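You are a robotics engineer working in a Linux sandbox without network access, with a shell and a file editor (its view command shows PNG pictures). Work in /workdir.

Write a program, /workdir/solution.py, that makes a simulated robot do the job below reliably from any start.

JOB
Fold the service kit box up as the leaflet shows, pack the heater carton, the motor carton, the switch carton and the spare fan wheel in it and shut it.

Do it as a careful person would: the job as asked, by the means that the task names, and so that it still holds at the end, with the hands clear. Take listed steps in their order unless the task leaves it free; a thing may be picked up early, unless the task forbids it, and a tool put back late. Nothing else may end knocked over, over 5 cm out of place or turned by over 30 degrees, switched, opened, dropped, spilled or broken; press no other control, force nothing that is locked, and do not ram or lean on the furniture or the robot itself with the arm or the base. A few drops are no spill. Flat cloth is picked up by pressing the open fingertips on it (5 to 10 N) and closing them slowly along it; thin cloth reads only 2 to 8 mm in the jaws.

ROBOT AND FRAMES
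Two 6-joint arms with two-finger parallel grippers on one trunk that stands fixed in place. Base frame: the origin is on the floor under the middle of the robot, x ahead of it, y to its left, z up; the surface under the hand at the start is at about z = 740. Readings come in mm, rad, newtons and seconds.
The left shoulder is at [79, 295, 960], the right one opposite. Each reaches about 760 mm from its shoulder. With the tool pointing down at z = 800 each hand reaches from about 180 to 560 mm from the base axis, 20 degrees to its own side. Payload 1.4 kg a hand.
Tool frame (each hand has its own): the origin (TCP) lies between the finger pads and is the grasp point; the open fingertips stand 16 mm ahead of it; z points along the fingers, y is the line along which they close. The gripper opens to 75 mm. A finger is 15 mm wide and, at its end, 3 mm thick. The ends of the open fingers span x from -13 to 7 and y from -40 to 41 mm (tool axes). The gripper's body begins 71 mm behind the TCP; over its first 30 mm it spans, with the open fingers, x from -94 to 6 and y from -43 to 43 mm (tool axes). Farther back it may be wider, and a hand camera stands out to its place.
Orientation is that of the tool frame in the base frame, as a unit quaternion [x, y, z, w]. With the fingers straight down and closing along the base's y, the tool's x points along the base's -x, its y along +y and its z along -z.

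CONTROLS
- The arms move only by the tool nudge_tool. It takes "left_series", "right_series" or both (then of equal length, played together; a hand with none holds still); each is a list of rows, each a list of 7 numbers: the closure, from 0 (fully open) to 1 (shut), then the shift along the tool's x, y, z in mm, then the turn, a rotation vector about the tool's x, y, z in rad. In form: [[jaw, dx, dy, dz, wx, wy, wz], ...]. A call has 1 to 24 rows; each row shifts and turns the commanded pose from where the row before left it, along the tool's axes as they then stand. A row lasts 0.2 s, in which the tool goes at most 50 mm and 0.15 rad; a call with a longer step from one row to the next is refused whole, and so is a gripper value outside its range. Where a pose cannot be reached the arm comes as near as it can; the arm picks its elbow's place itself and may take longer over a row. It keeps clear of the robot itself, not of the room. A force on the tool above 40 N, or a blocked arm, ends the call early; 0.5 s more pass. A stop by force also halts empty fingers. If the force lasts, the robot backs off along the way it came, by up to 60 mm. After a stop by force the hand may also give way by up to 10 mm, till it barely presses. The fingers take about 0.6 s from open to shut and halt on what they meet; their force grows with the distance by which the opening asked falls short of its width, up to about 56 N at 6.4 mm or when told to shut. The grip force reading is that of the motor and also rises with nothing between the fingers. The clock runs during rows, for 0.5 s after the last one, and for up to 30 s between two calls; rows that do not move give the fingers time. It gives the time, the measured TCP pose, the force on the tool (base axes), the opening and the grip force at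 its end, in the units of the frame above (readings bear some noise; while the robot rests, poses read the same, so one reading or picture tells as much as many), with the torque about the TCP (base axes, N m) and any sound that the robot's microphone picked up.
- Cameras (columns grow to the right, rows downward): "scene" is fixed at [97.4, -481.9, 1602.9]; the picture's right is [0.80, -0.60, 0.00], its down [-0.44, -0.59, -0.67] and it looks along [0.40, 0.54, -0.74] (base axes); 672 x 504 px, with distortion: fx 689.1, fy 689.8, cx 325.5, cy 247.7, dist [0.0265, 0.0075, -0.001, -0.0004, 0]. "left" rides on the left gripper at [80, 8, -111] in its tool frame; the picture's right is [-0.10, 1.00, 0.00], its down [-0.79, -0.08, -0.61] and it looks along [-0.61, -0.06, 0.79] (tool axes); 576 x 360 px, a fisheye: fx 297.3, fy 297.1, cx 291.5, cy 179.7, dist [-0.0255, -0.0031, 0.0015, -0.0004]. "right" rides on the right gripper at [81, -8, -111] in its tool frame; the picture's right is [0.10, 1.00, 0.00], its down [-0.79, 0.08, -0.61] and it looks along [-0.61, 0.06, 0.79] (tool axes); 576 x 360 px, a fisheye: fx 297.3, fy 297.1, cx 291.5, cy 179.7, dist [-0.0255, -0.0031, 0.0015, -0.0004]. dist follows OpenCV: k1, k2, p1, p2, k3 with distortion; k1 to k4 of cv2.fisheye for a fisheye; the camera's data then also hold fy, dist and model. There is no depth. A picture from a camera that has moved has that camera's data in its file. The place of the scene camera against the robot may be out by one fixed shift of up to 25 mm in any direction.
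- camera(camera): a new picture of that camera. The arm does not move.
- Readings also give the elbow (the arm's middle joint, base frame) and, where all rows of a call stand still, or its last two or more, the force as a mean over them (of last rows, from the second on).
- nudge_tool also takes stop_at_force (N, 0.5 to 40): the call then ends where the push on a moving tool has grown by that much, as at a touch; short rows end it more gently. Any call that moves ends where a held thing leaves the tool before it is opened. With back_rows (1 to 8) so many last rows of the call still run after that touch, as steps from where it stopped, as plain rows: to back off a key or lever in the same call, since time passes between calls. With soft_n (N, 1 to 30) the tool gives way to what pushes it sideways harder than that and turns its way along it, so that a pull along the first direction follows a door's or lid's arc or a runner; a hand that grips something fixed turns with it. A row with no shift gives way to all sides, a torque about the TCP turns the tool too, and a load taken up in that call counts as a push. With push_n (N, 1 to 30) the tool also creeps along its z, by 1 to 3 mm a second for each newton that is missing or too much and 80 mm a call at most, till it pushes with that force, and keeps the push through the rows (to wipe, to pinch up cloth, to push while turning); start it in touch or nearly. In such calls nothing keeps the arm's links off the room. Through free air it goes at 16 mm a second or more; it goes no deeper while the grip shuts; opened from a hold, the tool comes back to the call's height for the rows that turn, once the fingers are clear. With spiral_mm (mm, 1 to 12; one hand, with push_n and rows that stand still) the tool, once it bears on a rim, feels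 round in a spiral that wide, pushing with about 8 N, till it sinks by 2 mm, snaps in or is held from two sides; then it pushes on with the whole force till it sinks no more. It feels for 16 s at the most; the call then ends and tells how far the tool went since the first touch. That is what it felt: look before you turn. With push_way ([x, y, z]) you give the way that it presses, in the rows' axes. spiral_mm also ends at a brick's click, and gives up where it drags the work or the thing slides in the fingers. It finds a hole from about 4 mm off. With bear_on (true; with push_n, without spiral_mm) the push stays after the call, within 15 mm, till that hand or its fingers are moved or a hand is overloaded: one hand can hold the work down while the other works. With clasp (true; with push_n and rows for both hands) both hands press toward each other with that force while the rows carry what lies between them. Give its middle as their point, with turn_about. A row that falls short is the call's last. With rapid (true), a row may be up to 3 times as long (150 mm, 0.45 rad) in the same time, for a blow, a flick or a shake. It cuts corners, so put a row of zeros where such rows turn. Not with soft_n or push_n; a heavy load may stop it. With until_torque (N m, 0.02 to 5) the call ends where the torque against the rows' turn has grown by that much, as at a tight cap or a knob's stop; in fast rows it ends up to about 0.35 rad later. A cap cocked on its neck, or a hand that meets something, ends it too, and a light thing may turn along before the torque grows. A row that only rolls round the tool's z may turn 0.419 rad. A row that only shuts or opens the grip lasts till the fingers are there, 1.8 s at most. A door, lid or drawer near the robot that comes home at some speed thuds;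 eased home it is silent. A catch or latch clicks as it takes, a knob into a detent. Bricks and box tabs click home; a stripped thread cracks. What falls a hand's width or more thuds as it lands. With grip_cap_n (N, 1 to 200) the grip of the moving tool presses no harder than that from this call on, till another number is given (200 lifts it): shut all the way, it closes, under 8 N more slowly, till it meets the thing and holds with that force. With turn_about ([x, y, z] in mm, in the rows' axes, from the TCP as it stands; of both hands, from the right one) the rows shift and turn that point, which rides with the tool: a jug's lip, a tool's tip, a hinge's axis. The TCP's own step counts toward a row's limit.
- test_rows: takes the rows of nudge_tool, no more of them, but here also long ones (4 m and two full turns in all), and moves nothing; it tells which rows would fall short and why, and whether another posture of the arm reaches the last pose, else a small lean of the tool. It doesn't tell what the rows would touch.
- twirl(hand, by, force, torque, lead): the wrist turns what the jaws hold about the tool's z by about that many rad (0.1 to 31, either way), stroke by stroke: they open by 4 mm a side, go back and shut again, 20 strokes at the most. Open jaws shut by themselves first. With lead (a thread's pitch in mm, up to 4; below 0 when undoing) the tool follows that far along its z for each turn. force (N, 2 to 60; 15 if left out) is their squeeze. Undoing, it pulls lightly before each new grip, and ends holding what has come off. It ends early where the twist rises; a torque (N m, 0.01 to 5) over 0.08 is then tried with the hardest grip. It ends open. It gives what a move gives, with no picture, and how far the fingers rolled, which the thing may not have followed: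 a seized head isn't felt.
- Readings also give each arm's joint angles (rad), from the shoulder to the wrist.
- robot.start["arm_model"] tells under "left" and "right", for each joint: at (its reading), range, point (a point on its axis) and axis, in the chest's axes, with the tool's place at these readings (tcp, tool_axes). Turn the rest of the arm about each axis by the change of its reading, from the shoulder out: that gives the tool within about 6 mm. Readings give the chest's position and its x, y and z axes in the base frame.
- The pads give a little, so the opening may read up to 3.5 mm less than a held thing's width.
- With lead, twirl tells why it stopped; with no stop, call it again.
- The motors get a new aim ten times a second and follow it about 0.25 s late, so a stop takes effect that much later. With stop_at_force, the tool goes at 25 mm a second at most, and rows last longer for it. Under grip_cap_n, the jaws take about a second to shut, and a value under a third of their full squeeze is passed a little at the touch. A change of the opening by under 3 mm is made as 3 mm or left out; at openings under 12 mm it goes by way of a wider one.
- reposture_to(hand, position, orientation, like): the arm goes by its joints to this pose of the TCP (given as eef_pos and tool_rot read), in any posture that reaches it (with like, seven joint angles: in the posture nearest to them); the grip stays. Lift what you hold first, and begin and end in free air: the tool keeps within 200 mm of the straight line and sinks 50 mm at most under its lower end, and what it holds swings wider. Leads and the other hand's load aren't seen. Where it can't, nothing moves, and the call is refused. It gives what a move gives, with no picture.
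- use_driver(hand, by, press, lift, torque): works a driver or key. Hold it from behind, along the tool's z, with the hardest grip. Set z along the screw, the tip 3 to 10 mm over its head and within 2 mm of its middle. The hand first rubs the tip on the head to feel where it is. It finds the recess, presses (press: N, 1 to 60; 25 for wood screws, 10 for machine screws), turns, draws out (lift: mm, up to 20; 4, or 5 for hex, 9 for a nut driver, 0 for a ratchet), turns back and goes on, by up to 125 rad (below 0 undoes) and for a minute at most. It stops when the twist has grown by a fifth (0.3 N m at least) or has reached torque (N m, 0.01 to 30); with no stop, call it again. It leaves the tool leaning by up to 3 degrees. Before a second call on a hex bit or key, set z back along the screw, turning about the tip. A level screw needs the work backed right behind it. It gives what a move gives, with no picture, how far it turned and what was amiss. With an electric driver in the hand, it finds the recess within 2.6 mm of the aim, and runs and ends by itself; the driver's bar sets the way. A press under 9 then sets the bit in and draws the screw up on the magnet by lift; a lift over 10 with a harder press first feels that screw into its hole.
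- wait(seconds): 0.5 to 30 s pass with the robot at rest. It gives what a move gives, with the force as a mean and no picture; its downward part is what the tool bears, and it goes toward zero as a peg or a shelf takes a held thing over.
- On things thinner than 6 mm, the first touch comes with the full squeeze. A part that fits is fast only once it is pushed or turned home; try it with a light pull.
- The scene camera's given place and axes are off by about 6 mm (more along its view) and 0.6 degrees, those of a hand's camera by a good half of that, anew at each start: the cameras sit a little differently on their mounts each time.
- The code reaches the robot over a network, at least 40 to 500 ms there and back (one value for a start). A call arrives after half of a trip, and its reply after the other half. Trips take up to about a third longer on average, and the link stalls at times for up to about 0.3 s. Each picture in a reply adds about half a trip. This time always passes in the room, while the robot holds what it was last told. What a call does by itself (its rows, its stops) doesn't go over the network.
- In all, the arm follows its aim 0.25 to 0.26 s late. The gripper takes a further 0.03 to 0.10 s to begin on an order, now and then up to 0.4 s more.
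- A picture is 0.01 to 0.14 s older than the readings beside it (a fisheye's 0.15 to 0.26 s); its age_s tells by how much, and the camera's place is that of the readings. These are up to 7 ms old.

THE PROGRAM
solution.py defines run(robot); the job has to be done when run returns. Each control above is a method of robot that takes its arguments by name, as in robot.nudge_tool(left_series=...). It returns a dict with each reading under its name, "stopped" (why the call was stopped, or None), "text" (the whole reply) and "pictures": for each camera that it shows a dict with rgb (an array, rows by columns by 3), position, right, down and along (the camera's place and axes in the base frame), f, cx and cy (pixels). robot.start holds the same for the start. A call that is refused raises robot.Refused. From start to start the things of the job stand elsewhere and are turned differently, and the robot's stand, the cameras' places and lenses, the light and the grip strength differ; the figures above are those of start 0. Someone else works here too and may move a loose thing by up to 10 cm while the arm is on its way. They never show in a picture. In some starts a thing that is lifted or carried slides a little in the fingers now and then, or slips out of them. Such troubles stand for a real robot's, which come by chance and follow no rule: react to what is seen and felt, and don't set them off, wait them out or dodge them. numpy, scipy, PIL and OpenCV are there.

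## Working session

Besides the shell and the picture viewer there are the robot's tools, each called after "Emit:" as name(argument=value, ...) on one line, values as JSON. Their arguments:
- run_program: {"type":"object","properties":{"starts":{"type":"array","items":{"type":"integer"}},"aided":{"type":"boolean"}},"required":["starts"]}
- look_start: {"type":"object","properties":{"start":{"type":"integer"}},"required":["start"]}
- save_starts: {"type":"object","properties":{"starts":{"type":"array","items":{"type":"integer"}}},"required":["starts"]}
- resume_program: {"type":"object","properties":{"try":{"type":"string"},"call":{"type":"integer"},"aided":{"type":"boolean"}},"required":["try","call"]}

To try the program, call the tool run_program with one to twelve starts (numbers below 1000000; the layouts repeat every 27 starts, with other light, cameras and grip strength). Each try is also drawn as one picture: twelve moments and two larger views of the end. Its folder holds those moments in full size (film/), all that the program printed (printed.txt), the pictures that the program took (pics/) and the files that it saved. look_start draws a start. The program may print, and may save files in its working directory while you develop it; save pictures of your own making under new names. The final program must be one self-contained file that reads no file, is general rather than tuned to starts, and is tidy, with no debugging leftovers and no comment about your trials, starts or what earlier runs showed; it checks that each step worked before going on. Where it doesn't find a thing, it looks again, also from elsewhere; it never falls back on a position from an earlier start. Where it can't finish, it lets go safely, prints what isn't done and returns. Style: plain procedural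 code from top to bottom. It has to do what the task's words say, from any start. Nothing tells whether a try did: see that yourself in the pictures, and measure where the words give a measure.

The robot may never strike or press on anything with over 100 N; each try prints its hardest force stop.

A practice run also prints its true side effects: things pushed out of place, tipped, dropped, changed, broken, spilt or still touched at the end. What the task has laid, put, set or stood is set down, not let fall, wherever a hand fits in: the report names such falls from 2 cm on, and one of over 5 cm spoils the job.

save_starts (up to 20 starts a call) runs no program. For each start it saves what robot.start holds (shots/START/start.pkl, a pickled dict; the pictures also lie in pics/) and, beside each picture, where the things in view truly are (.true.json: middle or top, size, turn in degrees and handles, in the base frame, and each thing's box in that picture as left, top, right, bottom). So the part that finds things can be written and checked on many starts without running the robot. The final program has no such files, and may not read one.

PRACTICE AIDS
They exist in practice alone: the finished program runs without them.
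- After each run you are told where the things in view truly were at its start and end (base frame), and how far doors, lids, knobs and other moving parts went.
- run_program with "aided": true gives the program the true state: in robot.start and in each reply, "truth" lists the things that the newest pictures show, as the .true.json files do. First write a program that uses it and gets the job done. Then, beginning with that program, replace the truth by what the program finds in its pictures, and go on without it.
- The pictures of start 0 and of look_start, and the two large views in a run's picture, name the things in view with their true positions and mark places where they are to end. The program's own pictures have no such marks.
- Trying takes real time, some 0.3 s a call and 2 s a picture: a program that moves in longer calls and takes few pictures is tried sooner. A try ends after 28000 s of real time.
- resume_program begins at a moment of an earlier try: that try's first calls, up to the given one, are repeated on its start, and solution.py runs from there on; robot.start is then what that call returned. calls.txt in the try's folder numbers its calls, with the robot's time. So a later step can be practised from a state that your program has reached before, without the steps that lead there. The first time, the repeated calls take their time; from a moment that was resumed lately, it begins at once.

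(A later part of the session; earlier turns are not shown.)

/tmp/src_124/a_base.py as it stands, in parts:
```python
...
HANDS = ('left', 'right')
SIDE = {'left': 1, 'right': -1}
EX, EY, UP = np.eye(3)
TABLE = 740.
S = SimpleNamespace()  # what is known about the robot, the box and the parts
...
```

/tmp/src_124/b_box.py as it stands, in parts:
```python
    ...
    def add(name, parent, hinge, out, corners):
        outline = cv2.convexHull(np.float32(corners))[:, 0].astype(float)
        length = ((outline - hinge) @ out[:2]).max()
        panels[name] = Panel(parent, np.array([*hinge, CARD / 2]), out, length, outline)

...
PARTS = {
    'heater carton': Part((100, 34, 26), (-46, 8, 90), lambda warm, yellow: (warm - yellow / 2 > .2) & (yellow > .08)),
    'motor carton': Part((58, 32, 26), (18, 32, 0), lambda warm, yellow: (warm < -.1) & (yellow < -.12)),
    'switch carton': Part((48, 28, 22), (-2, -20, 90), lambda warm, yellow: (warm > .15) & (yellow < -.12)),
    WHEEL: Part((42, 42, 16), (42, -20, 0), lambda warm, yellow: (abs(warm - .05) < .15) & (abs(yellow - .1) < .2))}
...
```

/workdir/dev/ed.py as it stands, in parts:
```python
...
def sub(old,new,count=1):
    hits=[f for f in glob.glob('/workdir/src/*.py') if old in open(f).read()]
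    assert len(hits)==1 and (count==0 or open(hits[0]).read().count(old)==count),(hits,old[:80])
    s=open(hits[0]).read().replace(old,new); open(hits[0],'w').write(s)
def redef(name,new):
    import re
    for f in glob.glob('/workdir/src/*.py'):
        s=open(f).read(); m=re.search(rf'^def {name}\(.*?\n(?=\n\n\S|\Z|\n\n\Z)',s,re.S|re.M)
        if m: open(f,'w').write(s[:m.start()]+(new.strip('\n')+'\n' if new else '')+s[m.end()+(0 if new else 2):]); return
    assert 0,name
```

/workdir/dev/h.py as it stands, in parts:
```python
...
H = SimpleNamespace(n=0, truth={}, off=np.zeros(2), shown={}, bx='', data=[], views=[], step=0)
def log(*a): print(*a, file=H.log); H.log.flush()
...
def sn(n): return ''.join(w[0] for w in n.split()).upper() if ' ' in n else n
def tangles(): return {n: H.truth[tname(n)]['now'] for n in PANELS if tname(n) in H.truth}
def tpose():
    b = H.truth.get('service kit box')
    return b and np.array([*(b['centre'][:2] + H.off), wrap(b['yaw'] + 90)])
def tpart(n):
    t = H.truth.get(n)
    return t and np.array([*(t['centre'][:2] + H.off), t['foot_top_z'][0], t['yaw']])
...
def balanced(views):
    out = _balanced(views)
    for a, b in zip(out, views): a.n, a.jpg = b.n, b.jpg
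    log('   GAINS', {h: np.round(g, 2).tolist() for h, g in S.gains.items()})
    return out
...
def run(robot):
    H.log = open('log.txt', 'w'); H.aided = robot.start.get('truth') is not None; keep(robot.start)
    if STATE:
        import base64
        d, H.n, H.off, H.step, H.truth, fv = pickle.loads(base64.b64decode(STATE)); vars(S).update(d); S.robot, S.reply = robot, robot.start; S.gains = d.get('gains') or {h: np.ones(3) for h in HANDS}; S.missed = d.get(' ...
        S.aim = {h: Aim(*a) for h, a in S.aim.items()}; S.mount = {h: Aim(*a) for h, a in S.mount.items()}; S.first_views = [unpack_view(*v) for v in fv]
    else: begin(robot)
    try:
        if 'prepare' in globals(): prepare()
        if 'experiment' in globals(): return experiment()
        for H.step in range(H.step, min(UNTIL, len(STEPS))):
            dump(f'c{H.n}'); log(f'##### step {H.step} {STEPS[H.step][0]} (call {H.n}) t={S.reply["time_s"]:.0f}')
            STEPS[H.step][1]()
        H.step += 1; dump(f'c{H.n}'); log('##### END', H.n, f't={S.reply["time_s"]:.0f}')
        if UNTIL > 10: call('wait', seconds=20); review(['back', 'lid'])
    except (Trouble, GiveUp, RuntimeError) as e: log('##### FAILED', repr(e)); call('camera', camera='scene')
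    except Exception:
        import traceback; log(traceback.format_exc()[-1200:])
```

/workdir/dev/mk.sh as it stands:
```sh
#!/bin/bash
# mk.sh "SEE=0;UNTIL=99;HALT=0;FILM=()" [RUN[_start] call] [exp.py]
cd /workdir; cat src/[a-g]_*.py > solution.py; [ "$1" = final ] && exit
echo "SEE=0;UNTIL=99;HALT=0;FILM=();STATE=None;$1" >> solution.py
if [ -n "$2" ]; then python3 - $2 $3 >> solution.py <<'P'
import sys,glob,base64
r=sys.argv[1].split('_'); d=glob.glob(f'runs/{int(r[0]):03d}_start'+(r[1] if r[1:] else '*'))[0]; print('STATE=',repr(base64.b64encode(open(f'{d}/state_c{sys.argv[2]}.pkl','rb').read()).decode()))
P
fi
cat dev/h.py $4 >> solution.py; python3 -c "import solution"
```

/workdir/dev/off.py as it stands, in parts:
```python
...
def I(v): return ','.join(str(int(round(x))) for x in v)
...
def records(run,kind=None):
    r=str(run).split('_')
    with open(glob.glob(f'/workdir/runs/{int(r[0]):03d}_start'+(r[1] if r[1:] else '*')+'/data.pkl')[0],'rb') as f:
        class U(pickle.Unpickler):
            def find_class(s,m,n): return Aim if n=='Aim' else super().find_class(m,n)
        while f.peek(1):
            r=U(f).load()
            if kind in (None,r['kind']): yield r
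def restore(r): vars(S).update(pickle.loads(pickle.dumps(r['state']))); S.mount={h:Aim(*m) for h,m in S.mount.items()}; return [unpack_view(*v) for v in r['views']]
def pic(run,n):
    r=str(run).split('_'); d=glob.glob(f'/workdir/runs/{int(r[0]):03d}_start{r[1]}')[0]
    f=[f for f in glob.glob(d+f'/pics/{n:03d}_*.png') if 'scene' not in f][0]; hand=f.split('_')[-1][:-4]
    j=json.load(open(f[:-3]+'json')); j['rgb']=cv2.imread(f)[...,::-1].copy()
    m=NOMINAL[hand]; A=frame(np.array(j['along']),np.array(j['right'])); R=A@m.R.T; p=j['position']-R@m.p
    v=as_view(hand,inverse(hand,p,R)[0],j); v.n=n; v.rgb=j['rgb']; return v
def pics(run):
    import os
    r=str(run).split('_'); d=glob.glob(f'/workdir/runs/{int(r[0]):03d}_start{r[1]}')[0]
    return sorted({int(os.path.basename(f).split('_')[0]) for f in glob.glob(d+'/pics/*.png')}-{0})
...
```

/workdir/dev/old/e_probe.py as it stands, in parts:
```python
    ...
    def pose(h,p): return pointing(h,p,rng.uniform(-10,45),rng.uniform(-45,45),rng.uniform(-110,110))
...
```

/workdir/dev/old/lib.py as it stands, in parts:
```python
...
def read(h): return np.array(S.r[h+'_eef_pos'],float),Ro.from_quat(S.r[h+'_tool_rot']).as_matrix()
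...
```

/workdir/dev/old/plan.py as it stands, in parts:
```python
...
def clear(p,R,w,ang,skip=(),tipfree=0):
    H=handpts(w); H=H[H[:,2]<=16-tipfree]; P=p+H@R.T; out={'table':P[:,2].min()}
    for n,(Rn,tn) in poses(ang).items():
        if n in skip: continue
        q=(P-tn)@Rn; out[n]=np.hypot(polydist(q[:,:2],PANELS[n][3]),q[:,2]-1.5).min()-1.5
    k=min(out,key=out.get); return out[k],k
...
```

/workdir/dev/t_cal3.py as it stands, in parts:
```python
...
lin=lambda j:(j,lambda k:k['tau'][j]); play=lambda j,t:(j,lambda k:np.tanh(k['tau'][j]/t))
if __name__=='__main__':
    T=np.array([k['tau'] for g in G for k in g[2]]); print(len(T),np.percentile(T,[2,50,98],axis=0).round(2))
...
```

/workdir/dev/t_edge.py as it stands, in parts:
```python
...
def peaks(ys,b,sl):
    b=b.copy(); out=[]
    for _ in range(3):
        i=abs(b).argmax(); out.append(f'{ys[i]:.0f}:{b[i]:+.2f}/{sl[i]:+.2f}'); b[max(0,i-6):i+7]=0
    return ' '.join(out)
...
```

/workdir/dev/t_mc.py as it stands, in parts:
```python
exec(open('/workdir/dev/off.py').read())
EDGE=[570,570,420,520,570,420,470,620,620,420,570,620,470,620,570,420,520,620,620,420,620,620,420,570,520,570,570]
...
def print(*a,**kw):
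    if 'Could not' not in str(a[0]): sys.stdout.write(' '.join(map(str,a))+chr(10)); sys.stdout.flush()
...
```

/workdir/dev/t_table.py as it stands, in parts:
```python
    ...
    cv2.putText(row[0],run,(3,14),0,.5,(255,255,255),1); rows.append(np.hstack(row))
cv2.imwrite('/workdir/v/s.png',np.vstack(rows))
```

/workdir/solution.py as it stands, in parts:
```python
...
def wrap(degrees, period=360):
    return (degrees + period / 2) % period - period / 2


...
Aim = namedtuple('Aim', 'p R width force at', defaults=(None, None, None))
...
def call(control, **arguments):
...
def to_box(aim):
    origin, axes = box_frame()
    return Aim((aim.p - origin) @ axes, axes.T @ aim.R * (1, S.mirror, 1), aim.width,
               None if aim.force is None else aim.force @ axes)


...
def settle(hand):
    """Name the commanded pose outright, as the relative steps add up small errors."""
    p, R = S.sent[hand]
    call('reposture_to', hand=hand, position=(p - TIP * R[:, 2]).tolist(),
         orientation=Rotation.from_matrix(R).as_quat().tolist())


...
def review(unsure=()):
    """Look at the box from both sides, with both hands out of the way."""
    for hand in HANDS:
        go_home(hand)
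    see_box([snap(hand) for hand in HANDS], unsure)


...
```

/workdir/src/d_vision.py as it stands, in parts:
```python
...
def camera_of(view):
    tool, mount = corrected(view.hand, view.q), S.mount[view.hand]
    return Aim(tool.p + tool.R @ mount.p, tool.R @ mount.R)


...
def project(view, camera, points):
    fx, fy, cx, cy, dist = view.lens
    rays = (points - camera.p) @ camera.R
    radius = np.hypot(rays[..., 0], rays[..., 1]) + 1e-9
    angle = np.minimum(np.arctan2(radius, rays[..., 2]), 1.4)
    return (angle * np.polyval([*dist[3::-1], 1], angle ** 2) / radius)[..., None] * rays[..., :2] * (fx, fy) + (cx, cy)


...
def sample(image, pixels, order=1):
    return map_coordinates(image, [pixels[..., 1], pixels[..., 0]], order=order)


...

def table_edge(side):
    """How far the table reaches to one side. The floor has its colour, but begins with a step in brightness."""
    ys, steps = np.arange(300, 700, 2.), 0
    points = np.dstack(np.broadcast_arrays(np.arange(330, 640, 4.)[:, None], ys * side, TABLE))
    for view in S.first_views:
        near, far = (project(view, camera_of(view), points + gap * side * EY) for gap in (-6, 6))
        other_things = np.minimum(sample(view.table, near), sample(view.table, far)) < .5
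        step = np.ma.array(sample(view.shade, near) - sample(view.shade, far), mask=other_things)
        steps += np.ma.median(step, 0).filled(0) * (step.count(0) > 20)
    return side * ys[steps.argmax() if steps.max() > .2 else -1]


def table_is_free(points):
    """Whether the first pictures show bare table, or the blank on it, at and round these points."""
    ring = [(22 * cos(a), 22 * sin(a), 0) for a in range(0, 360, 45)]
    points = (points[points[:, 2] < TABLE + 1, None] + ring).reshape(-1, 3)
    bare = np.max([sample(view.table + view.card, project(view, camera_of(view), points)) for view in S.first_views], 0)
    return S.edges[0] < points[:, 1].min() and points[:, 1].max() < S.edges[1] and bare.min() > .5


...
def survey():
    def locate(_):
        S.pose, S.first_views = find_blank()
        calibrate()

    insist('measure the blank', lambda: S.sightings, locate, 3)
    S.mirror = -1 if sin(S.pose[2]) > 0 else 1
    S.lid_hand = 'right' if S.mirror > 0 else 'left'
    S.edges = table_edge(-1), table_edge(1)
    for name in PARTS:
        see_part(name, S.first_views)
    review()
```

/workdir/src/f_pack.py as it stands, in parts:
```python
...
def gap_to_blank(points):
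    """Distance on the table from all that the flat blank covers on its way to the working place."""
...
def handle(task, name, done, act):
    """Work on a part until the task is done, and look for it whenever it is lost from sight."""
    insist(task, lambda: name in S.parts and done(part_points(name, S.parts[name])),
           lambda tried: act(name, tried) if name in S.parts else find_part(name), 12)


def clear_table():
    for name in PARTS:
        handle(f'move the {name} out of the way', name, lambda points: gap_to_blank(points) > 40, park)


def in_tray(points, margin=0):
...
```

```bash
cd /workdir && cat > dev/t_edge2.py <<'E'
exec(open('/workdir/dev/off.py').read())
import os
def all_first():
    seen=set()
    for d in sorted(glob.glob('/workdir/runs/1[012]*_start*'))[::-1]:
        run=os.path.basename(d).replace('start','')
        k=int(run.split('_')[1])
        if k in seen: continue
        try:
            if os.path.exists(d+'/data.pkl'):
                r=next(records(run,'part'))
                if len(r['views'])!=4 or r['n']>120: continue
                S.gains={h:np.ones(3) for h in HANDS}; vs=restore(r)
            else:
                S.gains={h:np.ones(3) for h in HANDS}; S.errors={h:np.zeros(9) for h in HANDS}; S.mount=dict(NOMINAL); vs=[pic(run,n) for n in pics(run)[:4]]
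        except Exception as e: continue
        seen.add(k); S.first_views=balanced(vs); yield run,k
def profile(side):
    ys, steps = np.arange(300, 700, 2.), 0
    points = np.dstack(np.broadcast_arrays(np.arange(330, 640, 4.)[:, None], ys * side, TABLE))
    for view in S.first_views:
        near, far = (project(view, camera_of(view), points + gap * side * EY) for gap in (-6, 6))
        other_things = np.minimum(sample(view.table, near), sample(view.table, far)) < .5
        step = np.ma.array(sample(view.shade, near) - sample(view.shade, far), mask=other_things)
        steps += np.ma.median(step, 0).filled(0) * (step.count(0) > 20)
    return ys,steps
def peaks(ys,b):
    b=b.copy(); out=[]
    for _ in range(2):
        i=b.argmax(); out.append(f'{ys[i]:.0f}:{b[i]:+.2f}'); b[max(0,i-10):i+11]=0
    return ' '.join(out)
if __name__=='__main__':
    out=[]
    for run,k in all_first():
        out.append((k%27,f'L{k%27} {run} L {peaks(*profile(1))} R {peaks(*profile(-1))} -> {I([table_edge(1),table_edge(-1)])}'))
    for _,l in sorted(out): print(l)
E
python3 dev/t_edge2.py
```

```text
L0 101_0 L 570:+0.49 548:+0.21 R 354:+0.06 324:+0.02 -> 570,-698
L0 124_108 L 594:+0.22 338:+0.07 R 346:+0.03 322:+0.03 -> 594,-698
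L0 129_162 L 566:+0.68 654:+0.14 R 418:+0.04 370:+0.02 -> 566,-698
L0 129_189 L 566:+0.66 318:+0.13 R 358:+0.02 416:+0.02 -> 566,-698
L1 113_1 L 574:+0.66 688:+0.16 R 300:+0.05 426:+0.03 -> 574,-698
L1 127_136 L 568:+0.35 632:+0.18 R 300:+0.08 328:+0.06 -> 568,-698
L2 109_2 L 426:+0.64 404:+0.10 R 534:+0.06 574:+0.05 -> 426,-698
L2 125_110 L 426:+0.84 448:+0.03 R 356:+0.06 528:+0.05 -> 426,-698
L3 114_3 L 520:+0.56 656:+0.08 R 302:+0.06 382:+0.06 -> 520,-698
L3 127_138 L 520:+0.67 404:+0.06 R 300:+0.09 376:+0.06 -> 520,-698
L4 116_4 L 612:+0.20 684:+0.14 R 334:+0.04 372:+0.04 -> 612,-698
L4 129_166 L 616:+0.56 698:+0.09 R 328:+0.04 368:+0.01 -> 616,-698
L4 129_193 L 616:+0.59 372:+0.08 R 328:+0.04 370:+0.01 -> 616,-698
L5 116_5 L 422:+0.90 678:+0.26 R 530:+0.04 580:+0.04 -> 422,-698
L5 128_167 L 414:+0.88 650:+0.21 R 454:+0.04 426:+0.04 -> 414,-698
L6 114_6 L 468:+0.85 302:+0.10 R 328:+0.11 470:+0.06 -> 468,-698
L6 126_141 L 474:+0.39 538:+0.25 R 324:+0.08 300:+0.07 -> 474,-698
L7 125_115 L 620:+0.44 374:+0.08 R 374:+0.04 328:+0.01 -> 620,-698
L8 104_8 L 616:+0.43 698:+0.13 R 326:+0.09 382:+0.02 -> 616,-698
L8 125_116 L 620:+0.53 498:+0.07 R 326:+0.08 392:+0.01 -> 620,-698
L8 126_143 L 458:+0.29 604:+0.24 R 302:+0.04 402:+0.03 -> 458,-698
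L8 128_170 L 612:+0.30 482:+0.22 R 352:+0.04 400:+0.03 -> 612,-698
L8 129_197 L 620:+0.53 596:+0.09 R 328:+0.09 308:+0.00 -> 620,-698
L9 114_9 L 422:+1.06 300:+0.07 R 574:+0.05 326:+0.04 -> 422,-698
L9 124_117 L 420:+0.65 368:+0.32 R 350:+0.12 604:+0.05 -> 420,-698
L9 128_171 L 416:+0.70 636:+0.18 R 352:+0.07 454:+0.05 -> 416,-698
L10 116_10 L 570:+0.61 698:+0.16 R 378:+0.07 336:+0.05 -> 570,-698
L10 127_145 L 568:+0.58 356:+0.06 R 378:+0.05 336:+0.04 -> 568,-698
L11 116_11 L 620:+0.59 656:+0.12 R 326:+0.05 364:+0.04 -> 620,-698
L11 124_119 L 638:+0.23 616:+0.18 R 328:+0.04 394:+0.03 -> 638,-698
L12 113_12 L 474:+0.88 688:+0.17 R 300:+0.17 476:+0.06 -> 474,-698
L12 127_147 L 474:+0.58 612:+0.05 R 300:+0.05 464:+0.05 -> 474,-698
L12 128_174 L 464:+0.48 386:+0.26 R 300:+0.05 334:+0.04 -> 464,-698
L13 117_13 L 620:+0.78 546:+0.10 R 328:+0.09 364:+0.04 -> 620,-698
L13 129_175 L 618:+0.59 344:+0.06 R 328:+0.09 380:+0.04 -> 618,-698
L13 129_202 L 618:+0.71 372:+0.12 R 330:+0.08 352:+0.03 -> 618,-698
L14 109_14 L 572:+0.54 328:+0.21 R 374:+0.06 344:+0.03 -> 572,-698
L14 126_149 L 572:+0.49 332:+0.20 R 370:+0.05 344:+0.03 -> 572,-698
L15 117_15 L 420:+0.91 634:+0.16 R 530:+0.14 560:+0.06 -> 420,-698
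L15 125_123 L 424:+0.83 402:+0.17 R 528:+0.14 490:+0.05 -> 424,-698
L16 113_16 L 518:+0.68 308:+0.14 R 456:+0.07 344:+0.06 -> 518,-698
L16 127_151 L 518:+0.66 306:+0.15 R 348:+0.04 458:+0.04 -> 518,-698
L16 128_178 L 520:+0.65 498:+0.19 R 320:+0.04 484:+0.04 -> 520,-698
L17 117_17 L 612:+0.52 318:+0.28 R 332:+0.07 376:+0.04 -> 612,-698
L17 126_152 L 638:+0.47 380:+0.27 R 358:+0.05 326:+0.04 -> 638,-698
L17 129_206 L 320:+0.51 614:+0.16 R 332:+0.10 376:+0.04 -> 320,-698
L18 117_18 L 612:+0.85 396:+0.14 R 330:+0.09 372:+0.03 -> 612,-698
L18 125_126 L 616:+0.62 394:+0.11 R 326:+0.10 366:+0.01 -> 616,-698
L19 119_19 L 424:+0.79 456:+0.05 R 422:+0.05 496:+0.05 -> 424,-698
L19 128_181 L 418:+0.56 580:+0.18 R 466:+0.08 402:+0.04 -> 418,-698
L20 119_20 L 566:+0.71 388:+0.12 R 424:+0.06 380:+0.03 -> 566,-698
L20 126_155 L 524:+0.12 414:+0.10 R 440:+0.04 394:+0.04 -> 698,-698
L21 119_21 L 622:+0.48 696:+0.14 R 326:+0.04 364:+0.03 -> 622,-698
L21 129_183 L 620:+0.59 668:+0.10 R 324:+0.06 366:+0.03 -> 620,-698
L21 129_210 L 620:+0.53 410:+0.09 R 324:+0.07 364:+0.03 -> 620,-698
L22 119_22 L 420:+1.01 492:+0.06 R 368:+0.15 496:+0.05 -> 420,-698
L22 127_157 L 424:+0.79 618:+0.07 R 346:+0.13 376:+0.09 -> 424,-698
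L22 128_184 L 432:+0.56 480:+0.23 R 362:+0.13 340:+0.08 -> 432,-698
L23 123_50 L 560:+0.43 582:+0.21 R 336:+0.06 418:+0.04 -> 560,-698
L23 126_158 L 554:+0.53 576:+0.24 R 332:+0.05 442:+0.02 -> 554,-698
L24 124_132 L 508:+0.41 530:+0.22 R 314:+0.03 476:+0.03 -> 508,-698
L24 128_186 L 498:+0.25 552:+0.15 R 336:+0.02 486:+0.02 -> 498,-698
L25 104_25 L 570:+0.65 342:+0.14 R 344:+0.04 376:+0.02 -> 570,-698
L25 124_133 L 584:+0.27 546:+0.10 R 428:+0.02 398:+0.01 -> 584,-698
L26 125_134 L 570:+0.67 334:+0.20 R 376:+0.02 342:+0.01 -> 570,-698
```

```bash
cd /workdir && cat > /tmp/a.py <<'E'
__name__='x'
exec(open('/workdir/dev/t_edge2.py').read())
xs=np.arange(750,200,-3.);ys=np.arange(720,200,-3.)
X,Y=np.meshgrid(xs,ys,indexing='ij');P=np.dstack([X,Y,0*X+740])
rows=[]
for run,k in all_first():
    if k in (206,143,155,119,166,108,186,133):
        row=[]
        for v in S.first_views:
            px=project(v,camera_of(v),P)
            row.append(np.dstack([sample(v.image[...,c],px) for c in (2,1,0)]).clip(0,255).astype(np.uint8))
        cv2.putText(row[0],run,(3,14),0,.5,(255,255,255),1); rows.append(np.hstack(row))
cv2.imwrite('/workdir/v/s.png',np.hstack([np.vstack(rows[:4]),np.vstack(rows[4:])]))
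E
python3 /tmp/a.py
```

```text
(no output)
```

View /workdir/v/s.png

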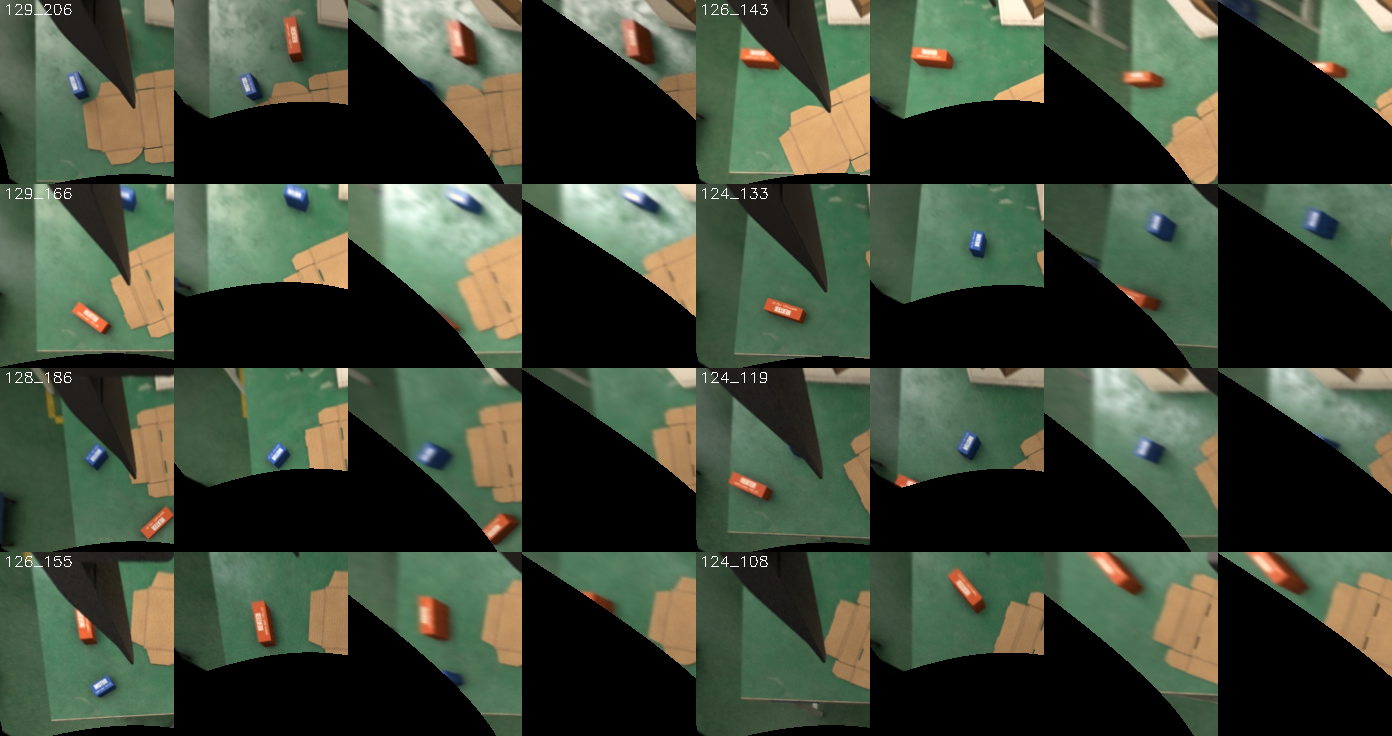

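```bash
cd /workdir && cat dev/ed.py && python3 - <<'E'
exec(open('/workdir/dev/ed.py').read())
redef('table_edge','''def table_edge(hand):
    """The line where the table ends beside a hand: how far out it lies at x = 480, and its slope.
    The floor has the table's colour, but begins with a step in brightness."""
    xs, ys, out = np.arange(330, 640, 4.)[:, None], np.arange(350, 700, 2.), SIDE[hand] * EY
    lines = [(.2, ys[-1], 0)]
    for slope in np.linspace(-.16, .16, 17):
        points, steps = np.dstack(np.broadcast_arrays(xs, (ys + slope * (xs - 480)) * SIDE[hand], TABLE)), 0
        for view in (view for view in S.first_views if view.hand == hand):
            near, far = (project(view, camera_of(view), points + gap * out) for gap in (-6, 6))
            other_things = np.minimum(sample(view.table, near), sample(view.table, far)) < .5
            step = np.ma.array(sample(view.shade, near) - sample(view.shade, far), mask=other_things)
            steps += np.ma.median(step, 0).filled(0) * (step.count(0) > 20)
        lines.append((steps.max(), ys[steps.argmax()], slope))
    return max(lines)[1:]
''')
sub('''    return S.edges[0] < points[:, 1].min() and points[:, 1].max() < S.edges[1] and bare.min() > .5
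''','''    return bare.min() > .5 and all((points[:, 1] * SIDE[hand] < reach + slope * (points[:, 0] - 480)).all()
                                   for hand, (reach, slope) in S.edges.items())
''')
sub("S.edges = table_edge(-1), table_edge(1)","S.edges = {hand: table_edge(hand) for hand in HANDS}")
E
cat > /tmp/a.py <<'E'
__name__='x'
exec(open('/workdir/dev/t_edge2.py').read())
import inspect
src=''.join(open(f).read() for f in sorted(glob.glob('/workdir/src/d_*.py')))
a=src.index('def table_edge'); b=src.index('def table_is_free'); exec(src[a:b].replace('return max(lines)[1:]','m=max(lines[1:]); return m, max(l for l in lines[1:]+[(0,0,0)] if abs(l[1]-m[1])>40 or not l[1])'))
out=[]
for run,k in all_first():
    t=time.process_time(); (l,l2),(r,_)=table_edge('left'),table_edge('right')
    out.append((k%27,f'L{k%27} {k} {l[1]:.0f}/{l[2]:+.2f}:{l[0]:.2f} ({l2[1]:.0f}:{l2[0]:.2f}) R {r[1]:.0f}:{r[0]:.2f}'))
for _,l in sorted(out): print(l)
print(time.process_time()-t)
E
python3 /tmp/a.py | paste - - - 
```

```text
import glob
def sub(old,new,count=1):
    hits=[f for f in glob.glob('/workdir/src/*.py') if old in open(f).read()]
    assert len(hits)==1 and (count==0 or open(hits[0]).read().count(old)==count),(hits,old[:80])
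    s=open(hits[0]).read().replace(old,new); open(hits[0],'w').write(s)
def redef(name,new):
    import re
    for f in glob.glob('/workdir/src/*.py'):
        s=open(f).read(); m=re.search(rf'^def {name}\(.*?\n(?=\n\n\S|\Z|\n\n\Z)',s,re.S|re.M)
        if m: open(f,'w').write(s[:m.start()]+(new.strip('\n')+'\n' if new else '')+s[m.end()+(0 if new else 2):]); return
    assert 0,name
L0 0 570/+0.02:0.52 (0:0.00) R 354:0.04	L0 108 594/+0.04:0.25 (0:0.00) R 352:0.04	L0 162 568/-0.02:0.44 (646:0.19) R 428:0.05
L0 189 568/+0.02:0.50 (646:0.08) R 430:0.04	L1 1 572/-0.02:0.63 (634:0.25) R 434:0.03	L1 136 570/+0.02:0.41 (638:0.25) R 382:0.04
L2 110 426/+0.02:0.63 (0:0.00) R 366:0.17	L2 2 428/+0.02:0.63 (0:0.00) R 368:0.14	L3 138 520/+0.00:0.53 (0:0.00) R 394:0.06
L3 3 518/+0.02:0.38 (640:0.09) R 490:0.08	L4 166 616/+0.02:0.48 (0:0.00) R 382:0.05	L4 193 616/+0.02:0.52 (0:0.00) R 382:0.05
L4 4 616/+0.02:0.24 (698:0.18) R 384:0.05	L5 167 414/+0.00:0.89 (670:0.22) R 350:0.05	L5 5 422/+0.00:0.72 (638:0.28) R 502:0.06
L6 141 476/-0.06:0.48 (0:0.00) R 522:0.04	L6 6 470/-0.02:0.67 (0:0.00) R 510:0.05	L7 115 620/+0.00:0.44 (0:0.00) R 378:0.03
L8 116 620/+0.02:0.53 (0:0.00) R 382:0.05	L8 143 606/-0.08:0.45 (694:0.06) R 412:0.04	L8 170 612/-0.08:0.35 (698:0.05) R 408:0.06
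L8 197 620/+0.02:0.56 (0:0.00) R 350:0.05	L8 8 616/+0.00:0.43 (698:0.11) R 386:0.06	L9 117 420/+0.00:0.66 (0:0.00) R 370:0.04
L9 171 416/+0.00:0.70 (648:0.20) R 562:0.05	L9 9 424/+0.02:0.63 (0:0.00) R 576:0.05	L10 10 568/-0.02:0.62 (698:0.16) R 434:0.06
L10 145 568/+0.00:0.58 (0:0.00) R 438:0.05	L11 11 620/+0.00:0.59 (0:0.00) R 384:0.05	L11 119 638/-0.02:0.26 (0:0.00) R 394:0.05
L12 12 474/+0.00:0.63 (662:0.18) R 532:0.05	L12 147 474/+0.00:0.44 (0:0.00) R 524:0.05	L12 174 464/+0.00:0.49 (0:0.00) R 460:0.06
L13 13 618/+0.04:0.79 (0:0.00) R 388:0.06	L13 175 618/+0.00:0.59 (0:0.00) R 380:0.05	L13 202 616/+0.02:0.58 (0:0.00) R 386:0.06
L14 14 568/-0.02:0.54 (696:0.15) R 354:0.19	L14 149 572/+0.00:0.50 (350:0.18) R 422:0.04	L15 123 424/+0.00:0.72 (0:0.00) R 550:0.10
L15 15 426/-0.02:0.67 (0:0.00) R 550:0.09	L16 151 518/+0.02:0.48 (0:0.00) R 478:0.05	L16 16 518/+0.02:0.55 (0:0.00) R 482:0.04
L16 178 522/-0.04:0.70 (0:0.00) R 494:0.05	L17 152 638/+0.04:0.48 (464:0.15) R 374:0.05	L17 17 612/+0.00:0.52 (0:0.00) R 380:0.07
L17 206 452/+0.16:0.38 (610:0.32) R 388:0.06	L18 126 616/+0.00:0.52 (0:0.00) R 382:0.05	L18 18 614/+0.02:0.58 (0:0.00) R 388:0.04
L19 181 420/-0.02:0.64 (0:0.00) R 466:0.08	L19 19 426/+0.02:0.65 (0:0.00) R 350:0.08	L20 155 406/+0.14:0.25 (578:0.21) R 440:0.08
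L20 20 566/+0.00:0.52 (392:0.13) R 428:0.05	L21 183 620/+0.00:0.59 (0:0.00) R 384:0.06	L21 21 628/+0.08:0.49 (0:0.00) R 384:0.05
L21 210 620/+0.00:0.48 (0:0.00) R 382:0.05	L22 157 424/+0.00:0.60 (600:0.07) R 374:0.07	L22 184 434/+0.02:0.62 (632:0.09) R 364:0.10
L22 22 422/+0.00:0.75 (0:0.00) R 374:0.12	L23 158 554/+0.04:0.30 (354:0.08) R 434:0.05	L23 50 558/+0.04:0.48 (364:0.05) R 350:0.07
L24 132 498/+0.16:0.59 (0:0.00) R 496:0.05	L24 186 494/+0.08:0.29 (390:0.09) R 350:0.07	L25 133 588/-0.10:0.46 (350:0.04) R 368:0.06
L25 25 570/+0.00:0.50 (350:0.08) R 432:0.05	L26 134 570/+0.02:0.61 (0:0.00) R 436:0.05	0.2551330980000017
```

```bash
cd /workdir && python3 - <<'E'
exec(open('/workdir/dev/ed.py').read())
sub('''            other_things = np.minimum(sample(view.table, near), sample(view.table, far)) < .5
            step = np.ma.array(sample(view.shade, near) - sample(view.shade, far), mask=other_things)
            steps += np.ma.median(step, 0).filled(0) * (step.count(0) > 20)
''','''            bare = np.minimum(sample(view.table, near), sample(view.table, far)) > .5
            steps += (bare * np.clip(sample(view.shade, near) - sample(view.shade, far), -.15, .15)).mean(0)
''')
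E
python3 /tmp/a.py | paste - - - 
```

```text
L0 0 572/+0.02:0.26 (0:0.00) R 698:0.02	L0 108 588/+0.00:0.18 (0:0.00) R 672:0.02	L0 162 568/-0.02:0.23 (0:0.00) R 436:0.02
L0 189 570/+0.00:0.27 (0:0.00) R 436:0.02	L1 1 568/+0.02:0.18 (678:0.07) R 698:0.02	L1 136 570/+0.04:0.15 (674:0.06) R 674:0.02
L2 110 424/+0.00:0.18 (0:0.00) R 510:0.05	L2 2 428/+0.02:0.18 (624:0.07) R 514:0.05	L3 138 520/+0.00:0.24 (0:0.00) R 390:0.03
L3 3 522/+0.00:0.23 (642:0.08) R 390:0.04	L4 166 614/+0.00:0.21 (0:0.00) R 352:0.01	L4 193 618/+0.04:0.25 (0:0.00) R 350:0.02
L4 4 616/+0.04:0.10 (694:0.05) R 378:0.02	L5 167 416/+0.02:0.11 (612:0.07) R 518:0.03	L5 5 424/+0.02:0.12 (638:0.07) R 504:0.05
L6 141 476/+0.00:0.14 (0:0.00) R 444:0.02	L6 6 472/+0.00:0.23 (0:0.00) R 350:0.04	L7 115 620/+0.00:0.24 (0:0.00) R 648:0.02
L8 116 620/+0.06:0.24 (0:0.00) R 350:0.03	L8 143 606/-0.08:0.23 (696:0.06) R 372:0.02	L8 170 610/-0.06:0.19 (0:0.00) R 402:0.02
L8 197 620/+0.06:0.23 (0:0.00) R 350:0.03	L8 8 618/+0.06:0.13 (0:0.00) R 350:0.02	L9 117 420/+0.04:0.19 (676:0.06) R 454:0.03
L9 171 414/+0.00:0.18 (0:0.00) R 572:0.04	L9 9 422/+0.02:0.18 (630:0.08) R 496:0.04	L10 10 566/-0.02:0.24 (0:0.00) R 362:0.03
L10 145 570/+0.04:0.25 (0:0.00) R 362:0.03	L11 11 620/+0.00:0.14 (0:0.00) R 384:0.02	L11 119 618/-0.08:0.12 (684:0.07) R 660:0.02
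L12 12 472/-0.02:0.14 (662:0.06) R 530:0.02	L12 147 474/+0.02:0.23 (0:0.00) R 450:0.04	L12 174 464/+0.02:0.18 (0:0.00) R 460:0.04
L13 13 622/+0.04:0.26 (0:0.00) R 350:0.02	L13 175 616/+0.02:0.25 (0:0.00) R 386:0.02	L13 202 620/+0.02:0.27 (0:0.00) R 378:0.02
L14 14 570/+0.02:0.25 (0:0.00) R 352:0.05	L14 149 574/+0.00:0.26 (0:0.00) R 434:0.03	L15 123 422/+0.00:0.19 (626:0.05) R 548:0.08
L15 15 420/+0.00:0.15 (0:0.00) R 548:0.08	L16 151 522/+0.02:0.24 (0:0.00) R 482:0.03	L16 16 518/+0.00:0.25 (0:0.00) R 478:0.02
L16 178 524/-0.04:0.24 (0:0.00) R 464:0.03	L17 152 636/+0.00:0.25 (0:0.00) R 368:0.02	L17 17 612/+0.02:0.27 (0:0.00) R 380:0.02
L17 206 618/+0.04:0.12 (450:0.05) R 388:0.02	L18 126 618/+0.02:0.25 (0:0.00) R 350:0.03	L18 18 616/+0.02:0.25 (0:0.00) R 386:0.02
L19 181 418/-0.02:0.16 (596:0.04) R 466:0.06	L19 19 422/+0.02:0.16 (632:0.05) R 490:0.05	L20 155 596/+0.12:0.16 (0:0.00) R 434:0.03
L20 20 566/+0.02:0.26 (0:0.00) R 432:0.03	L21 183 618/+0.02:0.28 (0:0.00) R 350:0.03	L21 21 624/+0.02:0.10 (0:0.00) R 388:0.02
L21 210 620/+0.02:0.28 (0:0.00) R 352:0.03	L22 157 422/+0.00:0.19 (600:0.08) R 504:0.03	L22 184 432/+0.04:0.18 (632:0.08) R 540:0.04
L22 22 422/+0.00:0.10 (604:0.08) R 504:0.05	L23 158 576/+0.02:0.16 (0:0.00) R 350:0.03	L23 50 584/+0.02:0.12 (0:0.00) R 350:0.04
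L24 132 528/+0.08:0.11 (0:0.00) R 474:0.03	L24 186 524/+0.10:0.13 (0:0.00) R 490:0.02	L25 133 588/-0.08:0.26 (0:0.00) R 368:0.03
L25 25 568/+0.02:0.25 (0:0.00) R 690:0.02	L26 134 568/+0.02:0.23 (0:0.00) R 682:0.02	0.19051356299999966
```

```bash
cd /workdir && python3 - <<'E'
exec(open('/workdir/dev/ed.py').read())
sub("lines = [(.2, ys[-1], 0)]","lines = [(.06, ys[-1], 0)]")
redef('clear_table','''def clear_table():
    for name in PARTS:
        gaps = itertools.count(40, -3)  # less will do for a part that proves hard to move
        handle(f'move the {name} out of the way', name, lambda points: gap_to_blank(points) > next(gaps), park)
''')
E
sed -i "s/S.edges = d.get('edges', (-600, 420));/S.edges = d['edges'] if isinstance(d.get('edges'), dict) else {'left': (d['edges'][1], 0), 'right': (698, 0)};/" dev/h.py
grep -n "camera" runs/128_start175/calls.txt | sed -n '60,110p' | cut -c1-60 | paste - - - ; grep -n "===\|#####" runs/129_start175/log.txt | sed -n '1,60p' | cut -c1-90
```

```text
288:288 508.7 s camera	295:295 527.3 s camera	312:312 558.0 s camera
314:314 559.3 s camera	321:321 581.0 s camera	338:338 616.6 s camera
340:340 618.0 s camera	347:347 634.5 s camera	365:365 665.7 s camera
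367:367 667.0 s camera	374:374 683.3 s camera	392:392 714.6 s camera
394:394 715.9 s camera	401:401 733.2 s camera	419:419 764.9 s camera
421:421 766.2 s camera	428:428 782.9 s camera	446:446 815.0 s camera
448:448 816.3 s camera	455:455 831.7 s camera	468:468 854.8 s camera
470:470 856.1 s camera	477:477 875.8 s camera	490:490 902.8 s camera
492:492 904.1 s camera	500:500 920.9 s camera	553:553 1014.3 s camera
555:555 1015.6 s camera	562:562 1032.2 s camera	611:611 1118.8 s camera
613:613 1120.1 s camera	620:620 1136.8 s camera	669:669 1223.7 s camera
671:671 1225.0 s camera	678:678 1241.4 s camera	727:727 1328.1 s camera
729:729 1329.5 s camera	736:736 1346.0 s camera	785:785 1432.7 s camera
787:787 1434.0 s camera	794:794 1450.5 s camera	842:842 1535.9 s camera
844:844 1537.2 s camera		
2:##### step 0 find the blank and the parts (call 0) t=0
3:=== measure the blank try 0 (call 0, step 0)
59:##### step 1 clear the table round the blank (call 65) t=89
60:=== move the switch carton out of the way try 0 (call 65, step 1)
79:=== move the spare fan wheel out of the way try 0 (call 89, step 1)
98:##### step 2 raise the first side (call 113) t=159
99:=== fold the far side try 0 (call 113, step 2)
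125:=== bring the box in front of the robot try 0 (call 144, step 2)
139:=== measure the blank at the working place try 0 (call 161, step 2)
166:##### step 3 fold the sides (call 195) t=320
167:=== fold the inner try 0 (call 195, step 3)
187:=== fold the near side try 0 (call 219, step 3)
216:=== fold the near side try 0 (call 254, step 3)
239:=== fold the far side try 0 (call 280, step 3)
262:##### step 4 fold the ears (call 306) t=542
263:=== fold the near back ear try 0 (call 306, step 4)
287:=== fold the far back ear try 0 (call 333, step 4)
311:=== fold the near front ear try 0 (call 360, step 4)
335:=== fold the far front ear try 0 (call 387, step 4)
359:=== fold the near side try 0 (call 414, step 4)
378:=== fold the far side try 0 (call 436, step 4)
397:##### step 5 fold the front wall (call 458) t=824
398:=== lock the front wall try 0 (call 458, step 5)
443:=== fold the near back ear try 0 (call 506, step 5)
465:=== fold the far back ear try 0 (call 531, step 5)
487:##### step 6 fold the back wall (call 556) t=1010
488:=== fold the back wall try 0 (call 556, step 6)
502:=== lay the lid flat try 0 (call 573, step 6)
522:##### step 7 fold the wings and the flap (call 596) t=1088
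523:=== fold the near wing try 0 (call 596, step 7)
561:=== fold the near wing try 0 (call 640, step 7)
584:=== bring the box in front of the robot try 0 (call 666, step 7)
598:=== fold the far wing try 0 (call 683, step 7)
630:=== fold the far wing try 0 (call 720, step 7)
653:=== fold the flap try 0 (call 746, step 7)
684:##### step 8 pack the parts (call 782) t=1483
685:=== pack the heater carton try 0 (call 782, step 8)
709:=== pack the motor carton try 0 (call 811, step 8)
733:=== pack the switch carton try 0 (call 840, step 8)
745:=== pack the switch carton try 1 (call 855, step 8)
769:=== pack the spare fan wheel try 0 (call 884, step 8)
793:##### step 9 shut the box (call 913) t=1677
794:=== shut the lid try 0 (call 913, step 9)
842:##### END 967 t=1768
```

```bash
cd /workdir && grep -n "camera" runs/128_start162/calls.txt | awk '$2>1500' | cut -d: -f2 | cut -c1-16 | paste - - - - - - | head -20; grep -n "===\|#####" runs/129_start162/log.txt | tail -8 | cut -c1-90; grep -A48 "=== lock the front wall try 0" runs/129_start175/log.txt | cut -c1-170 | grep -v "travel\|go_home\|settle"
```

```text
697 1517.5 s cam	711 1556.4 s cam	713 1558.3 s cam	720 1576.4 s cam	737 1612.2 s cam	739 1614.1 s cam
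746 1632.5 s cam	753 1651.5 s cam	759 1666.9 s cam	773 1701.4 s cam	775 1703.3 s cam	779 1709.6 s cam
782 1713.5 s cam	789 1732.3 s cam	797 1744.2 s cam	802 1753.5 s cam	804 1755.3 s cam	809 1766.4 s cam
816 1782.6 s cam	821 1791.7 s cam	823 1793.6 s cam	827 1801.3 s cam	830 1805.2 s cam	837 1822.8 s cam
845 1834.6 s cam	850 1843.0 s cam	852 1844.9 s cam	856 1852.4 s cam	859 1856.2 s cam	866 1873.5 s cam
874 1885.5 s cam	879 1894.1 s cam	881 1896.0 s cam	885 1903.1 s cam	888 1907.0 s cam	895 1925.5 s cam
903 1937.6 s cam	908 1946.2 s cam	910 1948.1 s cam	914 1952.9 s cam	921 1963.1 s cam	927 1979.8 s cam
941 2009.2 s cam	962 2050.6 s cam	964 2052.6 s cam	968 2060.8 s cam	982 2085.7 s cam	1003 2127.9 s ca
1005 2130.0 s ca	1009 2138.2 s ca	1024 2163.4 s ca	1045 2205.7 s ca	1047 2207.5 s ca	1051 2213.4 s ca
1066 2238.6 s ca	1087 2280.2 s ca	1089 2282.1 s ca	1093 2287.9 s ca	1109 2314.4 s ca	1119 2333.0 s ca
1121 2335.0 s ca					
683:=== pack the heater carton try 1 (call 778, step 8)
706:=== pack the motor carton try 0 (call 806, step 8)
721:=== pack the motor carton try 1 (call 825, step 8)
745:=== pack the switch carton try 0 (call 854, step 8)
769:=== pack the spare fan wheel try 0 (call 883, step 8)
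793:##### step 9 shut the box (call 912) t=1924
794:=== shut the lid try 0 (call 912, step 9)
842:##### END 966 t=2029
=== lock the front wall try 0 (call 458, step 5)
#461 with_hold:1270<with_hold r:-2,46,21 e-2,1,3 F1,0,2 o0 g41 | 
#462 with_hold:1271<with_hold r:5,48,-2 e5,3,-8 F1,2,19 o0 g41 | 
   OPT roll_front_wall:1631<fold_front_wall left 0.20  z28,68,-68 x96,-19,19 1 hold 0,45
   SEE#465 look:901<roll_front_wall 402,42,-83  err [-0.4, 0.1, -0.1]  tip 0,0,0
#466 roll_front_wall:1634<fold_front_wall l:59,-181,4 e1,-1,1 F2,0,1 o0 g41 | 
#467 roll_front_wall:1635<fold_front_wall l:59,-163,2 e1,-1,-1 F4,1,1 o0 g41 | 
#468 roll_front_wall:1635<fold_front_wall l:58,-147,7 e1,-5,-2 F-1,-3,0 o0 g40 | top=4 inner=37
#469 roll_front_wall:1635<fold_front_wall l:58,-132,27 e1,-2,-2 F-1,-3,-1 o0 g41 | front=11 top=8 inner=44
#470 roll_front_wall:1635<fold_front_wall l:58,-118,49 e0,-2,-6 F0,-2,-1 o0 g40 | front=33 inner=40
#471 roll_front_wall:1635<fold_front_wall l:57,-96,65 e-1,-3,-9 F0,-3,0 o0 g41 | front=55
#472 roll_front_wall:1635<fold_front_wall l:54,-85,66 e-5,-1,-2 F2,-3,4 o35 g0 | front=69 inner=44
#473 tip_inner_wall:1588<roll_front_wall l:56,-62,65 e-4,0,-1 F1,-1,2 o45 g0 | front=86 inner=41 NFE=88
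#474 tip_inner_wall:1588<roll_front_wall l:56,-61,65 e-5,1,-1 F-3,-2,0 o45 g0 | 
#475 tip_inner_wall:1588<roll_front_wall l:58,-55,62 e-5,3,1 F3,-1,4 o45 g0 | front=91 inner=48 NFE=93
#476 tip_inner_wall:1588<roll_front_wall l:58,-55,62 e-5,5,3 F0,-1,2 o45 g0 | 
#477 tip_inner_wall:1588<roll_front_wall l:58,-54,60 e-5,5,8 F0,-2,6 o42 g1 | inner=59
#478 tip_inner_wall:1588<roll_front_wall l:58,-54,55 e-5,7,8 F2,-1,6 o42 g2 | top=10 inner=67
#479 tip_inner_wall:1590<roll_front_wall l:58,-54,52 e-6,7,1 F2,0,6 o40 g1 | front=89 inner=82 NFE=89
#480 tip_inner_wall:1590<roll_front_wall l:57,-55,46 e-7,7,-2 F1,0,11 o40 g2 | top=8 inner=95 NS=80 FS=80
#481 tip_inner_wall:1590<roll_front_wall l:57,-56,39 e-8,6,-6 F2,0,16 o40 g1 | front=91 top=13 inner=102 NS=81 NFE=91 FS=81 FFE=91
#482 tip_inner_wall:1590<roll_front_wall l:56,-52,29 e-10,8,-11 F0,1,16 o37 g2 | top=19 inner=108 NS=83 FS=83
#483 roll_front_wall:1639<fold_front_wall l:57,-64,27 e-1,-3,5 F1,0,6 o8 g50 | top=55 inner=123 NS=87 FS=87
#484 roll_front_wall:1643<fold_front_wall l:57,-64,28 e-1,1,6 F0,0,2 o11 g5 | top=51 inner=121
#485 roll_front_wall:1646<fold_front_wall l:59,-63,23 e1,2,6 F-1,1,14 o14 g1 | top=57 inner=115
#486 roll_front_wall:1646<fold_front_wall l:60,-63,19 e2,2,2 F3,-1,26 o14 g0 | top=71 inner=100
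#487 roll_front_wall:1650<fold_front_wall l:60,-65,19 e2,0,2 F1,0,27 o10 g29 | inner=109
#488 roll_front_wall:1650<fold_front_wall l:60,-67,19 e2,-2,2 F0,0,27 o14 g0 | 
#489 roll_front_wall:1650<fold_front_wall l:60,-65,19 e2,0,2 F1,0,26 o9 g32 | 
#490 roll_front_wall:1650<fold_front_wall l:60,-67,19 e2,-2,2 F1,-1,27 o13 g0 | 
#491 roll_front_wall:1650<fold_front_wall l:60,-66,19 e2,-1,2 F0,-1,26 o9 g33 | 
#492 roll_front_wall:1650<fold_front_wall l:60,-66,17 e2,-1,0 F0,0,25 o13 g0 | top=87 inner=93 NS=89 FS=89 >> heard: click, click
#493 roll_front_wall:1650<fold_front_wall l:60,-66,17 e2,-1,0 F2,-1,26 o10 g9 | top=89 inner=92
#494 roll_front_wall:1650<fold_front_wall l:60,-66,16 e2,-1,-1 F1,-1,26 o13 g0 | 
#495 roll_front_wall:1655<fold_front_wall l:53,-65,90 e0,0,-2 F-3,1,0 o30 g0 | 
#499 finish:1280<roll_front_wall r:3,48,77 e2,3,-4 F2,0,-2 o0 g42 | 
   SEE#506 review:912<finish 401,41,-83  err [-0.8, -1.5, -0.1] 
=== fold the near back ear try 0 (call 506, step 5)
#509 with_hold:1270<with_hold l:-1,2,20 e-1,2,4 F1,-1,2 o0 g42 | 
#510 with_hold:1271<with_hold l:-4,-5,-2 e-4,-5,-6 F5,-2,20 o0 g42 | 
```

```bash
cd /workdir && cat > dev/mk2.py <<'E'
# mk2.py "opts" RUN_start:call:time:until ... : harness for resuming plain runs, with borrowed states picked by robot time
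import sys,subprocess,glob,base64
subprocess.run(['/workdir/dev/mk.sh',sys.argv[1]])
st={}
for a in sys.argv[2:]:
    run,c,t,u=a.split(':'); r=run.split('_'); d=glob.glob(f'/workdir/runs/{int(r[0]):03d}_start{r[1]}')[0]
    st[float(t)]=(base64.b64encode(open(f'{d}/state_c{c}.pkl','rb').read()).decode(),int(u))
open('/workdir/solution.py','a').write(f'''
STATES={st!r}
_run=run
def run(robot):
    global STATE,UNTIL
    STATE,UNTIL=STATES[min(STATES,key=lambda t:abs(t-robot.start['time_s']))]
    _run(robot)
def prepare():
    call('camera',camera='left'); call('camera',camera='right'); call('camera',camera='scene'); H.views.clear()
    S.pose=tpose(); S.angles.update(tangles()); log('TRUTH',I(S.pose),{{sn(n):round(v) for n,v in tangles().items()}})
    for n in PARTS:
        if tpart(n) is not None: S.parts[n]=tpart(n); log(n,I(to_box(Aim(S.parts[n][:3],np.eye(3))).p),round(wrap(S.parts[n][3]-S.pose[2]+90,180)))
    for h in HANDS: settle(h)
    review()
''')
E
python3 dev/mk2.py "SEE=2;HALT=0" 129_175:458:904:6 129_162:912:1948:99 && python3 -c "import solution"
```

```text
(no output)
```

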